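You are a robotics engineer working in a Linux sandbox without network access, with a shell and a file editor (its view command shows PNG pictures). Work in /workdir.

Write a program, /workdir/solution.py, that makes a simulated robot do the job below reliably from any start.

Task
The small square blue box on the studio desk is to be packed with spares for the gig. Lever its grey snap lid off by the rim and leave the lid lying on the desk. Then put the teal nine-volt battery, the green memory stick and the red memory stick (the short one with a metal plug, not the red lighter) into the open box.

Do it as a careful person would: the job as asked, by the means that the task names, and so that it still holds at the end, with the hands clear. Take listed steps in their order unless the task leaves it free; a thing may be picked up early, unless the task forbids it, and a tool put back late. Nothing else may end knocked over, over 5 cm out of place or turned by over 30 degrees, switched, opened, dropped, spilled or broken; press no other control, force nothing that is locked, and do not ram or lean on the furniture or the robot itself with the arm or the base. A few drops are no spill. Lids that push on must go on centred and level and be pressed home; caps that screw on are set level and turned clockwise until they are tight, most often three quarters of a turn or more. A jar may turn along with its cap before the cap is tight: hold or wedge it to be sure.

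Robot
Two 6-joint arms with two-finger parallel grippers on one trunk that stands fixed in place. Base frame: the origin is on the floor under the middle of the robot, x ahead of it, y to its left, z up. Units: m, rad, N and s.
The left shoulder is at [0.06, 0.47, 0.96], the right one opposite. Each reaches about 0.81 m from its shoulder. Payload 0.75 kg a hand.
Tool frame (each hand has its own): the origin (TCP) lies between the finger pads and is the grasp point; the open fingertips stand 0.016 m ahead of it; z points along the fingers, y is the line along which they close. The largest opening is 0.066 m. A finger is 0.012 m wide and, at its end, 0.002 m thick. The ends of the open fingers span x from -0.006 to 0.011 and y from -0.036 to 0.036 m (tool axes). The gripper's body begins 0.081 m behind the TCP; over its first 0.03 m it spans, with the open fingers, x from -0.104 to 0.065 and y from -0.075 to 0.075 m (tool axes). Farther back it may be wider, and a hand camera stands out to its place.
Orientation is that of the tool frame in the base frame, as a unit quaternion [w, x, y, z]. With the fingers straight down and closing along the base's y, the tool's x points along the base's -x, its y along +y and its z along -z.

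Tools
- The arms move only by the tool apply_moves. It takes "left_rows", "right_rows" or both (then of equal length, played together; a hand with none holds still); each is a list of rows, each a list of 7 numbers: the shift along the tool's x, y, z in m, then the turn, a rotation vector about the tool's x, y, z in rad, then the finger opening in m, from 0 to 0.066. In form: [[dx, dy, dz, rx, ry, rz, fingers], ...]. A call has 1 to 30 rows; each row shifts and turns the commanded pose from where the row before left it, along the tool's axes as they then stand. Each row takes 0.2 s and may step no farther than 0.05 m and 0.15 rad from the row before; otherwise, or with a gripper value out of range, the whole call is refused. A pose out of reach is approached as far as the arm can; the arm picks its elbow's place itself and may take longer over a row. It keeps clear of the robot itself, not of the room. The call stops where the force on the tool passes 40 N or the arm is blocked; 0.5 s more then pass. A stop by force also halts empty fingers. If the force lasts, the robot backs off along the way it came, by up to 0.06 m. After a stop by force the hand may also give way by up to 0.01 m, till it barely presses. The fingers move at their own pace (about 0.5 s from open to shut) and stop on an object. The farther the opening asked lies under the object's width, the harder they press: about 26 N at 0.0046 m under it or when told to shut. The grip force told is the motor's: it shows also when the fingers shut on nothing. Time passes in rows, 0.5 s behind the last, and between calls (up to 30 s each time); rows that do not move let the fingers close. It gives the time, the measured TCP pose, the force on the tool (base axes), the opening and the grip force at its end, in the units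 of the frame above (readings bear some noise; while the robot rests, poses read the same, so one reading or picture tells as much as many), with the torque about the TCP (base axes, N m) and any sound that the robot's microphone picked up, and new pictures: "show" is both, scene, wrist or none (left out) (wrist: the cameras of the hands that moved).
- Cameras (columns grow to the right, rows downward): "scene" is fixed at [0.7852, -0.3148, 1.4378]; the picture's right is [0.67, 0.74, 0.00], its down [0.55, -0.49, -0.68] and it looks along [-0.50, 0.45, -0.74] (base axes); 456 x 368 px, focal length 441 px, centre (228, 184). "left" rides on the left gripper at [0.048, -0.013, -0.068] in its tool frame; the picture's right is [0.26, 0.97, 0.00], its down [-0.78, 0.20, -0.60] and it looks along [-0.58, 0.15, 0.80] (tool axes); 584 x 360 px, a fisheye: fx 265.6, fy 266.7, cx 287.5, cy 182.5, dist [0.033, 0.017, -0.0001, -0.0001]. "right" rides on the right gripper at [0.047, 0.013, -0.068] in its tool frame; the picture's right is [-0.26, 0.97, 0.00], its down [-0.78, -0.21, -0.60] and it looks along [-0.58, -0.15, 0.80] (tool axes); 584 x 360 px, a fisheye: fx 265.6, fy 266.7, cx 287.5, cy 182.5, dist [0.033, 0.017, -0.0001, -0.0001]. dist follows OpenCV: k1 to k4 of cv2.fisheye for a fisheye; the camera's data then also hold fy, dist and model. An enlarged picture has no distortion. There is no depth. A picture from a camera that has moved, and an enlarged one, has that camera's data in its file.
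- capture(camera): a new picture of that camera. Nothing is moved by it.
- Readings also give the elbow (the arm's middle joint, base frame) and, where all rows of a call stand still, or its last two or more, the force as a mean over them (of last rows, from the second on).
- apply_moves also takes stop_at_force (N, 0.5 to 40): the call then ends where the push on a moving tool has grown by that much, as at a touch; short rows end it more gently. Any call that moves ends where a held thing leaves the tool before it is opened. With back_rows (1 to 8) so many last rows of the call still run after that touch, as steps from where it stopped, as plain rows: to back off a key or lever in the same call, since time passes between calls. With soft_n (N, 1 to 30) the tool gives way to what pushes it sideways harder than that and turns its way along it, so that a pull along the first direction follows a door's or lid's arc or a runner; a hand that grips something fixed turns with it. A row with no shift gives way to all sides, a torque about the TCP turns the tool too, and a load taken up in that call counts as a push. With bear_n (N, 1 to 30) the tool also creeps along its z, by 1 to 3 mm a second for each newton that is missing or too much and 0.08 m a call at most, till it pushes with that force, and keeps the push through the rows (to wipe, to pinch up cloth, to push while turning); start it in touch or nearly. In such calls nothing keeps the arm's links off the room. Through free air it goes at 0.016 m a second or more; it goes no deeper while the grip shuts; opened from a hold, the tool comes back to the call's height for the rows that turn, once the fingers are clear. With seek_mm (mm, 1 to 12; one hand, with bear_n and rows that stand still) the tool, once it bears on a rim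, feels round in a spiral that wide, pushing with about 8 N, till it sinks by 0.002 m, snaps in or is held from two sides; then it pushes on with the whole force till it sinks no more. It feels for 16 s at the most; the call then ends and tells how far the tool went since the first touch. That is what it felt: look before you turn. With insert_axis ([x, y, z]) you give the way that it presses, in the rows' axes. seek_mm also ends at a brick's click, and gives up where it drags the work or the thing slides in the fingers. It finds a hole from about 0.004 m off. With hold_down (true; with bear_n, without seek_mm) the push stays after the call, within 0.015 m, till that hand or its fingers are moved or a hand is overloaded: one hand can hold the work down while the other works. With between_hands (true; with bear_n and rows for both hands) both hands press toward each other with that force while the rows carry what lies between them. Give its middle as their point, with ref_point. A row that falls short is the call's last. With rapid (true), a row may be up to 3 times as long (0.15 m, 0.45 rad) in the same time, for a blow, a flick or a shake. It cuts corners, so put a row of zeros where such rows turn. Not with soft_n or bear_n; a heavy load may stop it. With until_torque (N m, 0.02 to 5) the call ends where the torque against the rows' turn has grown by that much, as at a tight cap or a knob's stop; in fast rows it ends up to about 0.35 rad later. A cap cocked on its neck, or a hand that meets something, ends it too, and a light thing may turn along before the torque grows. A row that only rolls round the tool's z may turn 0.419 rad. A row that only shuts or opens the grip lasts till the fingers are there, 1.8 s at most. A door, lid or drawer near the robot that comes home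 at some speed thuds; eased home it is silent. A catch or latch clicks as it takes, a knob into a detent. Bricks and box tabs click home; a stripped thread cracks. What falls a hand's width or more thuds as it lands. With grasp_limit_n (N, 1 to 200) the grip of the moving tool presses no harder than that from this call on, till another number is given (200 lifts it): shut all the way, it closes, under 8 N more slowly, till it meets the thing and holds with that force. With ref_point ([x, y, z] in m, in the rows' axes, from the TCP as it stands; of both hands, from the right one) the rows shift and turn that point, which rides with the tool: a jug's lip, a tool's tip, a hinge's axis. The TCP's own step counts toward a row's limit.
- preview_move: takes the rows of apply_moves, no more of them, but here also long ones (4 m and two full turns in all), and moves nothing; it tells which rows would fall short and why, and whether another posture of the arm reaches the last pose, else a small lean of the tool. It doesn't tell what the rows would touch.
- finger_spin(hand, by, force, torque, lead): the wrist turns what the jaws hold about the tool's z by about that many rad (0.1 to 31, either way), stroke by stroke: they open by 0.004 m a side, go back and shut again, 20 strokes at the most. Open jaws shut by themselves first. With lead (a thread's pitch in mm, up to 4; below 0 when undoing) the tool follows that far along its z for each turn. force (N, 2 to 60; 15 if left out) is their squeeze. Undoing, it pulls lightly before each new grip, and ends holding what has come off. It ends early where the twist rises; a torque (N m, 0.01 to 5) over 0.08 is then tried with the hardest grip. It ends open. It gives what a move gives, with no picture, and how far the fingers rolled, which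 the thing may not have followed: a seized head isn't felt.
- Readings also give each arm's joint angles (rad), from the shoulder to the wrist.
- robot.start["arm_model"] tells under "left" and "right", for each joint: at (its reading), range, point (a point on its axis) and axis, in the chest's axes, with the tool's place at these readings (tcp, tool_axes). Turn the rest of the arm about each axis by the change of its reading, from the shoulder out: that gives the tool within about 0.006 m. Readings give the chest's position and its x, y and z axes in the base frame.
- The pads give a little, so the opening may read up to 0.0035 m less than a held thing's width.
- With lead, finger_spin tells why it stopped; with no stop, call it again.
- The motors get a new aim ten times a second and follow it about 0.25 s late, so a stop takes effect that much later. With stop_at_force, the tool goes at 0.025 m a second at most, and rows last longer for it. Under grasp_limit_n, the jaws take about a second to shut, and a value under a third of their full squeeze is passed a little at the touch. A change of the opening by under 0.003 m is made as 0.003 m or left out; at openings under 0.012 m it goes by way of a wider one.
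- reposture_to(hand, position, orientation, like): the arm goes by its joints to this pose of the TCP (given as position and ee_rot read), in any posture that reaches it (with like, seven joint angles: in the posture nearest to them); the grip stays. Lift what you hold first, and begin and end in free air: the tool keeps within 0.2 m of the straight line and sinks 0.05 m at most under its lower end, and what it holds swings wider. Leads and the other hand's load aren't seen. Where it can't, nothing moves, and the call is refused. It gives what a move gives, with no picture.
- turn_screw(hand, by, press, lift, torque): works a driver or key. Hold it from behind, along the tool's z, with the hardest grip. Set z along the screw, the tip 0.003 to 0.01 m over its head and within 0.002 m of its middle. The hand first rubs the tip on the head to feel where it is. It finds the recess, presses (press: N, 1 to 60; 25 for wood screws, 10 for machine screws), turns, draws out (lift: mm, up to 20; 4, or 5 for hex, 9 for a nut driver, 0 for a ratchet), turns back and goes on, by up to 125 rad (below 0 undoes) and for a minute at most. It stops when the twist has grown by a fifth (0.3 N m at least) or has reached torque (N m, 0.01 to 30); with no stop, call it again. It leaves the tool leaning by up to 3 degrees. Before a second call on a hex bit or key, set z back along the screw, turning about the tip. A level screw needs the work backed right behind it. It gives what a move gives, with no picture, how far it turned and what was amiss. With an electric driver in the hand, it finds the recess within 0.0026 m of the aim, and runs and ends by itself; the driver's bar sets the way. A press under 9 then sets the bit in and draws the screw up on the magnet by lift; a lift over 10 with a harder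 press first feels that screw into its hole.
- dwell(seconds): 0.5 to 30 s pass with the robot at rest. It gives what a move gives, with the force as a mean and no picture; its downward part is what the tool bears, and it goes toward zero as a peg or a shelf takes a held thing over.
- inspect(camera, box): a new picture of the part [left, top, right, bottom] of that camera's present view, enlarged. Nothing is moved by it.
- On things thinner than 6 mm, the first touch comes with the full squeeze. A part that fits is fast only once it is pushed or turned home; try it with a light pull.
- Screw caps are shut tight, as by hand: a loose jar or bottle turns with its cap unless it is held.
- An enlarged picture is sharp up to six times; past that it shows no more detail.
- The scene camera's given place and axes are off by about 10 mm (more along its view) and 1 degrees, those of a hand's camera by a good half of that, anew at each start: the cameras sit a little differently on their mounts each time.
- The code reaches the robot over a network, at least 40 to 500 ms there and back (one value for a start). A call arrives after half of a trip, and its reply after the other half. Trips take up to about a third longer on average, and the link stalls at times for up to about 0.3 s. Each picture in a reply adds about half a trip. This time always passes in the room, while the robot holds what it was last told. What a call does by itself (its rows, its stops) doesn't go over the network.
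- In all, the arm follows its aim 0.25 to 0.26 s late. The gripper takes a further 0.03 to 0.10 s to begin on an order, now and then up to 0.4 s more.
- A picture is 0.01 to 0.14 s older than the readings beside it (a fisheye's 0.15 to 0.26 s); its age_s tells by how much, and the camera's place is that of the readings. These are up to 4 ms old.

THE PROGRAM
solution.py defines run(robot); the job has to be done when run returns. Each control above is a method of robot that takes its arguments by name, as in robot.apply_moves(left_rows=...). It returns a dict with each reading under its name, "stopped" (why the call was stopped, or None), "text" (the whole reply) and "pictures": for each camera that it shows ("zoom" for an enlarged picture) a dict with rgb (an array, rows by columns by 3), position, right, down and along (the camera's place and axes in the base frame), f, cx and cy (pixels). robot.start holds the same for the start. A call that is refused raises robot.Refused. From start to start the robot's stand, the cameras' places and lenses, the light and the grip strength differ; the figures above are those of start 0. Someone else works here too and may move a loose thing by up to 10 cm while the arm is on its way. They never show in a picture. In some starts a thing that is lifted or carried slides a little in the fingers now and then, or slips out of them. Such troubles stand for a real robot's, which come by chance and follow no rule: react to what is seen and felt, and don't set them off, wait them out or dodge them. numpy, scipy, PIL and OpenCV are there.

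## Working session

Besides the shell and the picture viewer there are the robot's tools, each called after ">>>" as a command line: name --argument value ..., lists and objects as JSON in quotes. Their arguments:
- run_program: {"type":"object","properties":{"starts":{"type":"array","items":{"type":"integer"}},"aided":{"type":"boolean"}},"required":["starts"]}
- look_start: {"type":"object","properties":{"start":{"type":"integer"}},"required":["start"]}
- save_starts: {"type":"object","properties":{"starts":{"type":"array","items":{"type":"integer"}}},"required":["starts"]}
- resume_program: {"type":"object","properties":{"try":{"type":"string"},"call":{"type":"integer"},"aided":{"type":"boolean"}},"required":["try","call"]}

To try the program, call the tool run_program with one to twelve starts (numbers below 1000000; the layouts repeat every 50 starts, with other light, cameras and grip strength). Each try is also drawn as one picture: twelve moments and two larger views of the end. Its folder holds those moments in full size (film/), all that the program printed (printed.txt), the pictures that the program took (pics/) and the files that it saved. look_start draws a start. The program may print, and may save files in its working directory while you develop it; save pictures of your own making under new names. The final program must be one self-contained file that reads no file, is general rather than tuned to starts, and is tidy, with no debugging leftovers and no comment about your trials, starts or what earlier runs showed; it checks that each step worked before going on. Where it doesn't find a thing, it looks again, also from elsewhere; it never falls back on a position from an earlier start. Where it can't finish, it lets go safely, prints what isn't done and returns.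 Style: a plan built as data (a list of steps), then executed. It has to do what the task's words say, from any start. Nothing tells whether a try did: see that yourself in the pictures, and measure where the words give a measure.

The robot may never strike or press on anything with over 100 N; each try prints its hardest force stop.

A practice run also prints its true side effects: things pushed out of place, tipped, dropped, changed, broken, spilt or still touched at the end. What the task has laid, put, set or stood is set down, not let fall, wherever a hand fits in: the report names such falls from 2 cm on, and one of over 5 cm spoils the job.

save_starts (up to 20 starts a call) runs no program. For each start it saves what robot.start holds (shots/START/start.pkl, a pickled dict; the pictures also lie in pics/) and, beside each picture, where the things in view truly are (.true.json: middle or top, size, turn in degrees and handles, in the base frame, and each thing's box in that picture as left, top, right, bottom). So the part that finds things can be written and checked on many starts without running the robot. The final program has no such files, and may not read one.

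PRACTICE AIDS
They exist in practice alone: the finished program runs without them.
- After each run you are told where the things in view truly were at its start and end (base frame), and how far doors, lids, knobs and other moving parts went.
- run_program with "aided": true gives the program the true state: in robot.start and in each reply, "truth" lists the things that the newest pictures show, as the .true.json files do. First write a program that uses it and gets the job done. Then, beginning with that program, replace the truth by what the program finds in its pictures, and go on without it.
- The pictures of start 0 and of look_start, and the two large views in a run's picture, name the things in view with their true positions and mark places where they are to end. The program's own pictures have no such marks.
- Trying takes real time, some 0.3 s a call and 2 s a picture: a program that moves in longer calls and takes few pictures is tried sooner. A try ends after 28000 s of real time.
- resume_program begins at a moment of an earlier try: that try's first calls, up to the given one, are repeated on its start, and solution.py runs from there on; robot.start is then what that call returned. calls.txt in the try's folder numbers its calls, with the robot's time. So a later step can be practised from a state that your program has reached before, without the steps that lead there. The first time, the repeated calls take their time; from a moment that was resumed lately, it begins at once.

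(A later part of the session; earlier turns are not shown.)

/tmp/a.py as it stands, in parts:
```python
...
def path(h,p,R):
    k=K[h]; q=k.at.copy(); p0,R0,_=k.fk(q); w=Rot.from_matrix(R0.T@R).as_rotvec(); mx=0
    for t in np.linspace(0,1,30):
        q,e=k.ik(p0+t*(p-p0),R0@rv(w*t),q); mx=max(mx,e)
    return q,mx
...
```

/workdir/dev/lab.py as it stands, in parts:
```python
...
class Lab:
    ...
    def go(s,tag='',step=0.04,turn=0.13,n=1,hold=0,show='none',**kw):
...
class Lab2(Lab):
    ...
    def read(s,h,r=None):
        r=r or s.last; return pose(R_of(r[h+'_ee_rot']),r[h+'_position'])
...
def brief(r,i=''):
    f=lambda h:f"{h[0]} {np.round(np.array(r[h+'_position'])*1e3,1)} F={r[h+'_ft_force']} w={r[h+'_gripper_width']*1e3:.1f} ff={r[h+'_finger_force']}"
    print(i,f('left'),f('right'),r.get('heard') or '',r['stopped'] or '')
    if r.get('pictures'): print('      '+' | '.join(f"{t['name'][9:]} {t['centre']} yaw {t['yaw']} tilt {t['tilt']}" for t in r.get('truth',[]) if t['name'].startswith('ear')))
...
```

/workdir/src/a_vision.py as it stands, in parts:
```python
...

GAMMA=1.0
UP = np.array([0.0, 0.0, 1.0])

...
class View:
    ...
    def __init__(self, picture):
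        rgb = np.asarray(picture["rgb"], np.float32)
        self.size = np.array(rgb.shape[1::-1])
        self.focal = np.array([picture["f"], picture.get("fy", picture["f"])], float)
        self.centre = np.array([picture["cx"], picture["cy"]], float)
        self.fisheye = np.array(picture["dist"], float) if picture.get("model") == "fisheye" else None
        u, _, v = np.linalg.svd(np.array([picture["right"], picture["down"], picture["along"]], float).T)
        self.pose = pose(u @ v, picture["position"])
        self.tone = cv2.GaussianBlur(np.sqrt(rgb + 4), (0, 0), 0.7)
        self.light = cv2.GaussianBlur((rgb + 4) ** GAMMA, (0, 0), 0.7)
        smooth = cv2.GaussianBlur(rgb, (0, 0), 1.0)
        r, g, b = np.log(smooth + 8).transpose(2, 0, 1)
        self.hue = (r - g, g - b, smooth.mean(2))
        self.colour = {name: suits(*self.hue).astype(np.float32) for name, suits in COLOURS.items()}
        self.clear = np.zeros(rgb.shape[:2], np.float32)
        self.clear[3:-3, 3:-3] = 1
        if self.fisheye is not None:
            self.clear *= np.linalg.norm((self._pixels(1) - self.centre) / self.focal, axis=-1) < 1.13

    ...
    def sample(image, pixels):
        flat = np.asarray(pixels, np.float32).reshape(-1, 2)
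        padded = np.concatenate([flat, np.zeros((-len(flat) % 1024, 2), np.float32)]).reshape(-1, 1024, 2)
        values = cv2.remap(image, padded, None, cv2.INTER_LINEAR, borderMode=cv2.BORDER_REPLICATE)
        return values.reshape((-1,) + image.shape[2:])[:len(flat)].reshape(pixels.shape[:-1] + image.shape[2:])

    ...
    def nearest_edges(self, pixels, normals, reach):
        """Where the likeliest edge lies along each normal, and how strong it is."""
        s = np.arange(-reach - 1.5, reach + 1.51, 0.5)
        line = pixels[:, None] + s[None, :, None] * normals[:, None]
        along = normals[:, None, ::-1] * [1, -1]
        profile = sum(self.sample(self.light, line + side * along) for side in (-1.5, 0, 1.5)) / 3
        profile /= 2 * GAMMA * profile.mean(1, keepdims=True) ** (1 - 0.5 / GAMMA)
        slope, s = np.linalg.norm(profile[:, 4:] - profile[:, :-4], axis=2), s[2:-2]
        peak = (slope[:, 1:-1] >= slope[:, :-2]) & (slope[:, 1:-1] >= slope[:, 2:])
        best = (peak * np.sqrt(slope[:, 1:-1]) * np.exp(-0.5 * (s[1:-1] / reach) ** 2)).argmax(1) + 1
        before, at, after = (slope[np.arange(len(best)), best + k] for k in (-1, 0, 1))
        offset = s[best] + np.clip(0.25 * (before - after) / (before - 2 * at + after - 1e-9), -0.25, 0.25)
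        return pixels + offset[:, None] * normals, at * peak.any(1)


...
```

```bash
cd /workdir; python3 - <<'E'
s=open('src/a_vision.py').read()
s=s.replace("\n        self.light = cv2.GaussianBlur((rgb + 4) ** GAMMA, (0, 0), 0.7)","")
s=s.replace("self.sample(self.light, line","self.sample(self.tone, line")
s=s.replace("        profile /= 2 * GAMMA * profile.mean(1, keepdims=True) ** (1 - 0.5 / GAMMA)\n","").replace("GAMMA=1.0\n","")
open('src/a_vision.py','w').write(s)
E
for r in 009_start0 010_start0 012_start2 014_start5 015_start5 016_start5 017_start5 018_start2; do echo "== $r  pops: $(grep -c pop runs/$r/printed.txt)"; grep -v "^import\|^from\|^def run\|L.report\|L.save" runs/$r/solution.py | cut -c1-170 | tail -9; grep "box lid" runs/$r/printed.txt | tail -1 | cut -c1-140; done
```

```text
== 009_start0  pops: 0
    L.go('a',left=dict(p=pl,R=Rl),right=dict(p=pr,R=Rr),hold=2)
    for ax in range(3):
        for d in(4,4,4,8,8,-4,-4,-4,-8,-8,-8,-8,4,4,8):
            v=np.eye(3)[ax]*d/1000
            L.go('s',left=dict(d=v),right=dict(d=v),hold=2)
    for ax in range(3):
        for d in(2,2,4,-2,-2,-4,-4,4):
            Q=rv(np.eye(3)[ax]*np.radians(d))
            L.go('r',left=dict(R=Q@L.R['left']),right=dict(R=Q@L.R['right']),hold=2)
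== 010_start0  pops: 0
    def look(tag,**kw):
        r=L.go(tag,hold=2,show='both',**kw)
        for h in('left','right'):
            if h in r['pictures']: L.see(h,r,shift=10)
    look('push',left=dict(d=-u*0.006),right=dict(d=u*0.006),step=0.003)
    look('push',left=dict(d=-u*0.006),right=dict(d=u*0.006-Z*0.01),step=0.003)
    for i in range(4):
        look('lift',left=dict(d=Z*0.012),right=dict(d=-Z*0.005),step=0.004)
    L.zoom('scene',[230,165,340,275])
    box [0.526, 0.074, 0.771] yaw -98.0 tilt 0 | box lid [0.526, 0.074, 0.803] yaw -98.0 tilt 0
== 012_start2  pops: 0
    L=Lab2(robot,'/workdir/runs/011_start2/state5.pkl')
    u=np.array([1,1,0])/2**.5; Z=np.array([0,0,1.])
    for i in range(16):
        r=L.go('push',right=dict(d=u*0.0007),left=dict(d=[0,0,0]))
        f=lambda h:f"{h[0]} s={np.array(r[h+'_position'])@u*1e3:.1f} z={r[h+'_position'][2]} Fu={np.array(r[h+'_ft_force'])@u:.1f} Fz={r[h+'_ft_force'][2]} ff={r[h+'_fing
        print(i,f('left'),f('right'),r.get('heard'))
    print(r.keys())
== 014_start5  pops: 0
    P=30; RL=aim(-90,P,-90); RR=aim(90,42,0); w=0.045
    up=RL[:,1]*np.sign(RL[2,1])
    lt=lambda y,z:(np.array([0,y,z])+up*w/2,RL,w)
    rt=lambda y,z:(np.array([0,y,z]),RR,0.04)
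    L.to('over',left=lt(0.085,0.11),right=rt(-0.075,0.11))
    L.to('over',left=lt(0.065,0.06),right=rt(-0.06,0.075),comp=True)
    L.to('down',left=lt(0.048,0.039),right=rt(-0.047,0.050),comp=True)
    L.to('near',left=lt(0.039,0.037),right=rt(-0.041,0.046),comp=True,show='both')
    print(L.last['left_joint angles'],L.last['right_joint angles'],RL)
    box [0.44, 0.083, 0.771] yaw -88.0 tilt 0 | box lid [0.44, 0.083, 0.803] yaw -88.0 tilt 0
== 015_start5  pops: 0
    L=Lab2(robot,'/workdir/runs/014_start5/state5.pkl')
    for i in range(16):
        r=L.go('push',right=dict(d=[0,0.001,0]),left=dict(d=[0,-0.001,0]),show='scene' if i%4==3 else 'none')
        brief(r,i)
        if r.get('heard'): break
    brief(L.go('look',right={},left={},show='both'))
      box [0.445, 0.079, 0.779] yaw -89.0 tilt 14 | box lid [0.444, 0.087, 0.81] yaw -89.0 tilt 14
== 016_start5  pops: 0
    L=Lab2(robot,'/workdir/runs/014_start5/state5.pkl')
    for a in (0.006,0.010,0.016):
        r=L.go('push',right=dict(d=[-0.5*a,a,0]),left=dict(d=[-0.4*a,-a,0]),n=1,show='scene')
        brief(r,a)
        if r.get('heard'): break
        r=L.go('back',right=dict(d=[0.5*a,-a,0]),left=dict(d=[0.4*a,a,0]),n=1,show='scene')
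        brief(r,'back')
    brief(L.go('look',right={},left={},show='both'))
      box [0.44, 0.08, 0.774] yaw -88.0 tilt 5 | box lid [0.44, 0.083, 0.806] yaw -88.0 tilt 5
== 017_start5  pops: 0
    L.to('over',left=lt(0.065,0.06),right=rt(-0.06,0.08),comp=True)
    L.to('down',left=lt(0.048,0.039),right=rt(-0.049,0.057),comp=True)
    L.to('near',left=lt(0.038,0.037),right=rt(-0.040,0.053),comp=True,show='both')
    for i in range(10):
        a=0.002
        r=L.go('push',right=dict(d=[-0.5*a,a,0]),left=dict(d=[-0.4*a,-a,0]),show='scene' if i%2 else 'none')
        brief(r,i)
        if r.get('heard'): break
    brief(L.go('look',right={},left={},show='both'))
      box [0.442, 0.082, 0.776] yaw -93.0 tilt 10 | box lid [0.442, 0.087, 0.808] yaw -93.0 tilt 10
== 018_start2  pops: 0
    L=Lab2(robot); b=L.box[:3,3]
    def one(h,r,i=''): print(i,np.round(np.array(r[h+'_position'])*1e3,1),r[h+'_ft_force'],r[h+'_gripper_width'],r[h+'_finger_force'],r.get('heard') or '',r['stopped'] or
    for name,p in(('lid',b+[0,0,0.064]),('desk',b+[-0.02,0.11,0])):
        L.go('',left=dict(p=p+[0,0,0.10],R=DOWN,g=0.04))
        one('left',L.go('',left=dict(p=p+[0,0,0.025]),step=0.015),name)
        for i in range(4): one('left',L.go('',left=dict(d=[0,0,-0.009]),step=0.005),'down')
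        for g in(0.036,0.03,0.02,0.03,0.04): one('left',L.go('',left=dict(g=g),hold=2),f'g={g}')
        L.go('',left=dict(d=[0,0,0.15]))
```

```bash
cd /workdir; head -12 runs/019_start5/calls.txt | cut -c1-150; cat > solution.py <<'E'
import sys; sys.path.insert(0,'/workdir/dev')
from lab import *
def run(robot):
    L=Lab2(robot,'/workdir/runs/019_start5/state5.pkl')
    L.report=lambda *a:None
    for i in range(2):
        a=0.002
        r=L.go('push',right=dict(d=[-0.5*a,a,0]),left=dict(d=[-0.4*a,-a,0]),show='scene' if i%2 else 'none')
        brief(r,i)
    for g in (0.041,0.037,0.034,0.031,0.028):
        r=L.go('pry',right={},left=dict(g=g),show='both'); brief(r,g)
        if r.get('heard'): break
E
```

```text
1 2.0 s apply_moves
2 5.4 s apply_moves
3 7.1 s apply_moves
4 8.6 s apply_moves
5 10.0 s apply_moves
6 11.1 s apply_moves
7 11.8 s apply_moves
8 12.7 s apply_moves
9 14.2 s apply_moves
10 15.0 s apply_moves
```

>>> resume_program --try "019_start5" --call 5 --aided true

```text
start 5: the program ran to its end; ended at 18 s after 7 calls; force stops 0; side effects: pick tub is still touched; pick tub lid is still touched; picture: runs/023_start5/film.png
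truly, at the start (base frame, m): ear plug box middle [0.44, 0.08, 0.771], turned -90.0 degrees; nine volt battery middle [0.48, -0.14, 0.792], turned -90.0 degrees; memory stick middle [0.426, -0.08, 0.787], turned -90.0 degrees; memory stick middle [0.516, -0.07, 0.787], turned -90.0 degrees; laptop lid middle [0.476, -0.191, 0.78], turned to -0.0 degrees (shut 0.0, open 103.0); ear plug box lid middle [0.44, 0.08, 0.803], turned -90.0 degrees; laptop middle [0.483, -0.191, 0.761], turned -86.0 degrees; white adapter lead middle [0.515, 0.027, 0.759]; usb plug middle [0.516, 0.02, 0.754], turned 80.0 degrees; jack plug middle [0.572, 0.006, 0.754], turned 13.0 degrees; usb plug middle [0.624, -0.019, 0.754], turned 38.0 degrees; video adapter middle [0.57, 0.115, 0.755], turned 76.0 degrees; loose usb cable middle [0.61, 0.131, 0.755]
truly, at the end (base frame, m): ear plug box middle [0.444, 0.08, 0.771], turned -90.0 degrees; nine volt battery middle [0.48, -0.14, 0.792], turned -90.0 degrees; memory stick middle [0.426, -0.08, 0.787], turned -90.0 degrees; memory stick middle [0.516, -0.07, 0.787], turned -90.0 degrees; ear plug box lid middle [0.444, 0.08, 0.803], turned -90.0 degrees; white adapter lead middle [0.515, 0.027, 0.759]; usb plug middle [0.516, 0.02, 0.754], turned 80.0 degrees; video adapter middle [0.57, 0.115, 0.755], turned 76.0 degrees; jack plug middle [0.572, 0.006, 0.754], turned 13.0 degrees; loose usb cable middle [0.61, 0.131, 0.755]; usb plug middle [0.624, -0.019, 0.754], turned 38.0 degrees; laptop lid middle [0.476, -0.191, 0.78], turned to -0.0 degrees (shut 0.0, open 103.0); usb plug middle [0.627, 0.265, 0.754], turned -62.0 degrees; laptop middle [0.483, -0.191, 0.761], turned -86.0 degrees; loose audio cable middle [0.702, 0.108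, 0.763]; lighter middle [0.699, 0.032, 0.757], turned -164.0 degrees
truly, parts that move: laptop lid turns from 0 (shut) to 103 (open) degrees: -0 at the start, -0 to -0 on the way, -0 at the end; kick fader slides from 0 (shut) to 80 (open) mm: -0 at the start, -0 to -0 on the way, -0 at the end
0 l [437.6 114.4 810.8] F=[-10.6, 6.5, 6.2] w=45.0 ff=0.5 r [449.   32.7 821.9] F=[-12.9, -14.2, 6.9] w=18.0 ff=0.8  
1 l [437.1 113.4 811.1] F=[-11.9, 9.9, 7.3] w=45.3 ff=0.6 r [449.1  33.6 822. ] F=[-13.4, -14.4, 7.3] w=18.3 ff=1.3  
      box [0.44, 0.08, 0.771] yaw -90.0 tilt 0 | box lid [0.44, 0.08, 0.803] yaw -90.0 tilt 0
0.041 l [438.7 114.4 810. ] F=[-10.1, 10.6, 6.0] w=41.8 ff=1.4 r [452.6  33.8 822.2] F=[3.2, -2.8, 5.5] w=17.0 ff=3.6  
      box [0.443, 0.081, 0.771] yaw -90.0 tilt 0 | box lid [0.443, 0.081, 0.803] yaw -90.0 tilt 0
0.037 l [439.2 115.3 809.6] F=[-9.8, 9.7, 4.2] w=37.2 ff=1.8 r [452.9  33.6 822.1] F=[3.2, -2.6, 5.8] w=17.0 ff=3.6  
      box [0.443, 0.08, 0.771] yaw -90.0 tilt 0 | box lid [0.443, 0.08, 0.803] yaw -90.0 tilt 0
0.034 l [440.4 116.  808.6] F=[-4.4, 8.8, 4.3] w=34.7 ff=1.4 r [453.   33.5 822.1] F=[3.1, -3.9, 6.4] w=17.0 ff=3.7  
      box [0.443, 0.08, 0.771] yaw -90.0 tilt 0 | box lid [0.443, 0.08, 0.803] yaw -90.0 tilt 0
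0.031 l [440.7 116.5 808.6] F=[-9.2, 9.6, 5.4] w=31.3 ff=1.8 r [453.1  33.3 821.8] F=[-3.9, -7.9, 6.5] w=17.0 ff=3.1  
      box [0.444, 0.08, 0.771] yaw -90.0 tilt 0 | box lid [0.444, 0.08, 0.803] yaw -90.0 tilt 0
0.028 l [441.2 117.  808.5] F=[-6.0, 10.3, 4.3] w=28.8 ff=1.8 r [453.5  33.3 822. ] F=[-3.0, -9.0, 5.8] w=17.0 ff=3.7  
      box [0.444, 0.08, 0.771] yaw -90.0 tilt 0 | box lid [0.444, 0.08, 0.803] yaw -90.0 tilt 0
```

```bash
cd /workdir; cat > solution.py <<'E'
import sys; sys.path.insert(0,'/workdir/dev')
from lab import *
def run(robot):
    L=Lab2(robot,'/workdir/runs/019_start5/state5.pkl')
    L.report=lambda *a:None
    for i in range(2):
        a=0.002
        r=L.go('push',right=dict(d=[-0.5*a,a,-0.002]),left=dict(d=[-0.4*a,-a,0]),show='scene' if i%2 else 'none')
        brief(r,i)
    for i in range(9):
        r=L.go('pry',right=dict(d=[0,0,-0.001]),left=dict(d=[0.0006,0.0003,0.004]),show='scene'); brief(r,i)
        if r.get('heard'): break
    brief(L.go('look',right={},left={},show='both'))
E
```

```text
(no output)
```

>>> resume_program --try "019_start5" --call 5 --aided true

```text
start 5: the program ran to its end; ended at 21 s after 12 calls; force stops 0; side effects: none; picture: runs/024_start5/film.png
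truly, at the start (base frame, m): ear plug box middle [0.44, 0.08, 0.771], turned -90.0 degrees; nine volt battery middle [0.48, -0.14, 0.792], turned -90.0 degrees; memory stick middle [0.426, -0.08, 0.787], turned -90.0 degrees; memory stick middle [0.516, -0.07, 0.787], turned -90.0 degrees; laptop lid middle [0.476, -0.191, 0.78], turned to -0.0 degrees (shut 0.0, open 103.0); ear plug box lid middle [0.44, 0.08, 0.803], turned -90.0 degrees; laptop middle [0.483, -0.191, 0.761], turned -86.0 degrees; white adapter lead middle [0.515, 0.027, 0.759]; usb plug middle [0.516, 0.02, 0.754], turned 80.0 degrees; jack plug middle [0.572, 0.006, 0.754], turned 13.0 degrees; usb plug middle [0.624, -0.019, 0.754], turned 38.0 degrees; video adapter middle [0.57, 0.115, 0.755], turned 76.0 degrees; loose usb cable middle [0.61, 0.131, 0.755]
truly, at the end (base frame, m): ear plug box middle [0.445, 0.084, 0.771], turned -90.0 degrees; nine volt battery middle [0.48, -0.14, 0.792], turned -90.0 degrees; memory stick middle [0.426, -0.08, 0.787], turned -90.0 degrees; memory stick middle [0.516, -0.07, 0.787], turned -90.0 degrees; ear plug box lid middle [0.445, 0.084, 0.803], turned -90.0 degrees; white adapter lead middle [0.515, 0.027, 0.759]; usb plug middle [0.516, 0.02, 0.754], turned 80.0 degrees; video adapter middle [0.57, 0.115, 0.755], turned 76.0 degrees; jack plug middle [0.572, 0.006, 0.754], turned 13.0 degrees; loose usb cable middle [0.61, 0.131, 0.755]; usb plug middle [0.624, -0.019, 0.754], turned 38.0 degrees; laptop lid middle [0.476, -0.191, 0.78], turned to -0.0 degrees (shut 0.0, open 103.0); laptop middle [0.483, -0.191, 0.761], turned -86.0 degrees; usb plug middle [0.627, 0.265, 0.754], turned -62.0 degrees; lighter middle [0.699, 0.032, 0.757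], turned -164.0 degrees; loose audio cable middle [0.702, 0.108, 0.763]
truly, parts that move: laptop lid turns from 0 (shut) to 103 (open) degrees: -0 at the start, -0 to -0 on the way, -0 at the end; kick fader slides from 0 (shut) to 80 (open) mm: -0 at the start, -0 to -0 on the way, -0 at the end
 F=[-6.2, -8.2, 6.9] w=18.0 ff=0.8  
1 l [437.7 114.1 810.8] F=[-12.2, 10.3, 6.2] w=45.3 ff=0.3 r [450.2  34.3 821.5] F=[-12.7, -16.7, 9.8] w=18.3 ff=1.0  
      box [0.441, 0.081, 0.771] yaw -90.0 tilt 0 | box lid [0.441, 0.081, 0.803] yaw -90.0 tilt 0
0 l [437.3 114.4 810.3] F=[-9.7, 8.4, 2.7] w=45.3 ff=1.1 r [450.6  34.8 821.3] F=[-13.4, -16.3, 11.0] w=18.6 ff=1.6  
      box [0.441, 0.081, 0.771] yaw -90.0 tilt 0 | box lid [0.441, 0.081, 0.803] yaw -90.0 tilt 0
1 l [436.3 114.8 809.5] F=[-5.8, 6.5, -1.5] w=45.3 ff=1.1 r [451.2  36.4 820. ] F=[0.0, -5.8, 9.1] w=21.7 ff=10.6  
      box [0.443, 0.082, 0.771] yaw -90.0 tilt 0 | box lid [0.443, 0.082, 0.803] yaw -90.0 tilt 0
2 l [437.7 116.4 809.3] F=[2.6, -0.4, 0.3] w=45.0 ff=0.3 r [452.4  36.2 821.6] F=[-3.9, -4.8, 1.5] w=18.3 ff=1.2  stopped in row 1 (right hand): the held thing left the tool; the commanded pose is now the measured one
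      box [0.445, 0.083, 0.771] yaw -90.0 tilt 0 | box lid [0.445, 0.083, 0.803] yaw -90.0 tilt 0
3 l [437.3 116.6 809.2] F=[-1.6, -0.2, -2.3] w=45.0 ff=0.0 r [452.5  36.3 821.7] F=[-3.2, -3.3, 0.8] w=18.3 ff=1.4  
      box [0.445, 0.083, 0.771] yaw -90.0 tilt 0 | box lid [0.445, 0.083, 0.803] yaw -90.0 tilt 0
4 l [436.  117.1 808.7] F=[2.9, -2.5, -6.6] w=45.0 ff=0.1 r [452.5  36.3 821.8] F=[-3.5, -4.0, 2.3] w=18.0 ff=1.6  
      box [0.445, 0.083, 0.771] yaw -90.0 tilt 0 | box lid [0.445, 0.083, 0.803] yaw -90.0 tilt 0
5 l [434.9 118.2 807.7] F=[4.9, -3.0, -10.3] w=45.0 ff=0.0 r [452.6  36.4 821.9] F=[-4.5, -5.1, 3.2] w=18.0 ff=0.0  
      box [0.445, 0.084, 0.771] yaw -90.0 tilt 0 | box lid [0.445, 0.084, 0.803] yaw -90.0 tilt 0
6 l [435.9 117.8 812.5] F=[6.1, -3.4, -10.6] w=45.0 ff=0.1 r [452.7  36.5 822. ] F=[-6.7, -5.6, 4.0] w=18.0 ff=1.0  
      box [0.445, 0.084, 0.771] yaw -90.0 tilt 0 | box lid [0.445, 0.084, 0.803] yaw -90.0 tilt 0
7 l [436.4 118.3 816.6] F=[6.7, -4.2, -9.4] w=45.0 ff=0.0 r [452.8  36.9 822.6] F=[0.6, -1.5, 3.3] w=17.7 ff=0.0  
      box [0.445, 0.085, 0.771] yaw -90.0 tilt 1 | box lid [0.445, 0.084, 0.804] yaw -90.0 tilt 1
8 l [436.8 118.8 820.2] F=[6.1, -4.4, -9.8] w=45.0 ff=0.2 r [452.8  36.9 822.5] F=[-6.1, -4.7, 3.1] w=17.7 ff=0.0  
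      box [0.445, 0.084, 0.771] yaw -90.0 tilt 0 | box lid [0.445, 0.084, 0.803] yaw -90.0 tilt 0
 l [436.8 118.8 820.4] F=[5.7, -4.2, -10.1] w=45.0 ff=0.0 r [452.9  36.9 822.4] F=[-5.0, -3.8, 4.5] w=17.7 ff=0.0  
      box [0.445, 0.084, 0.771] yaw -90.0 tilt 0 | box lid [0.445, 0.084, 0.803] yaw -90.0 tilt 0
```

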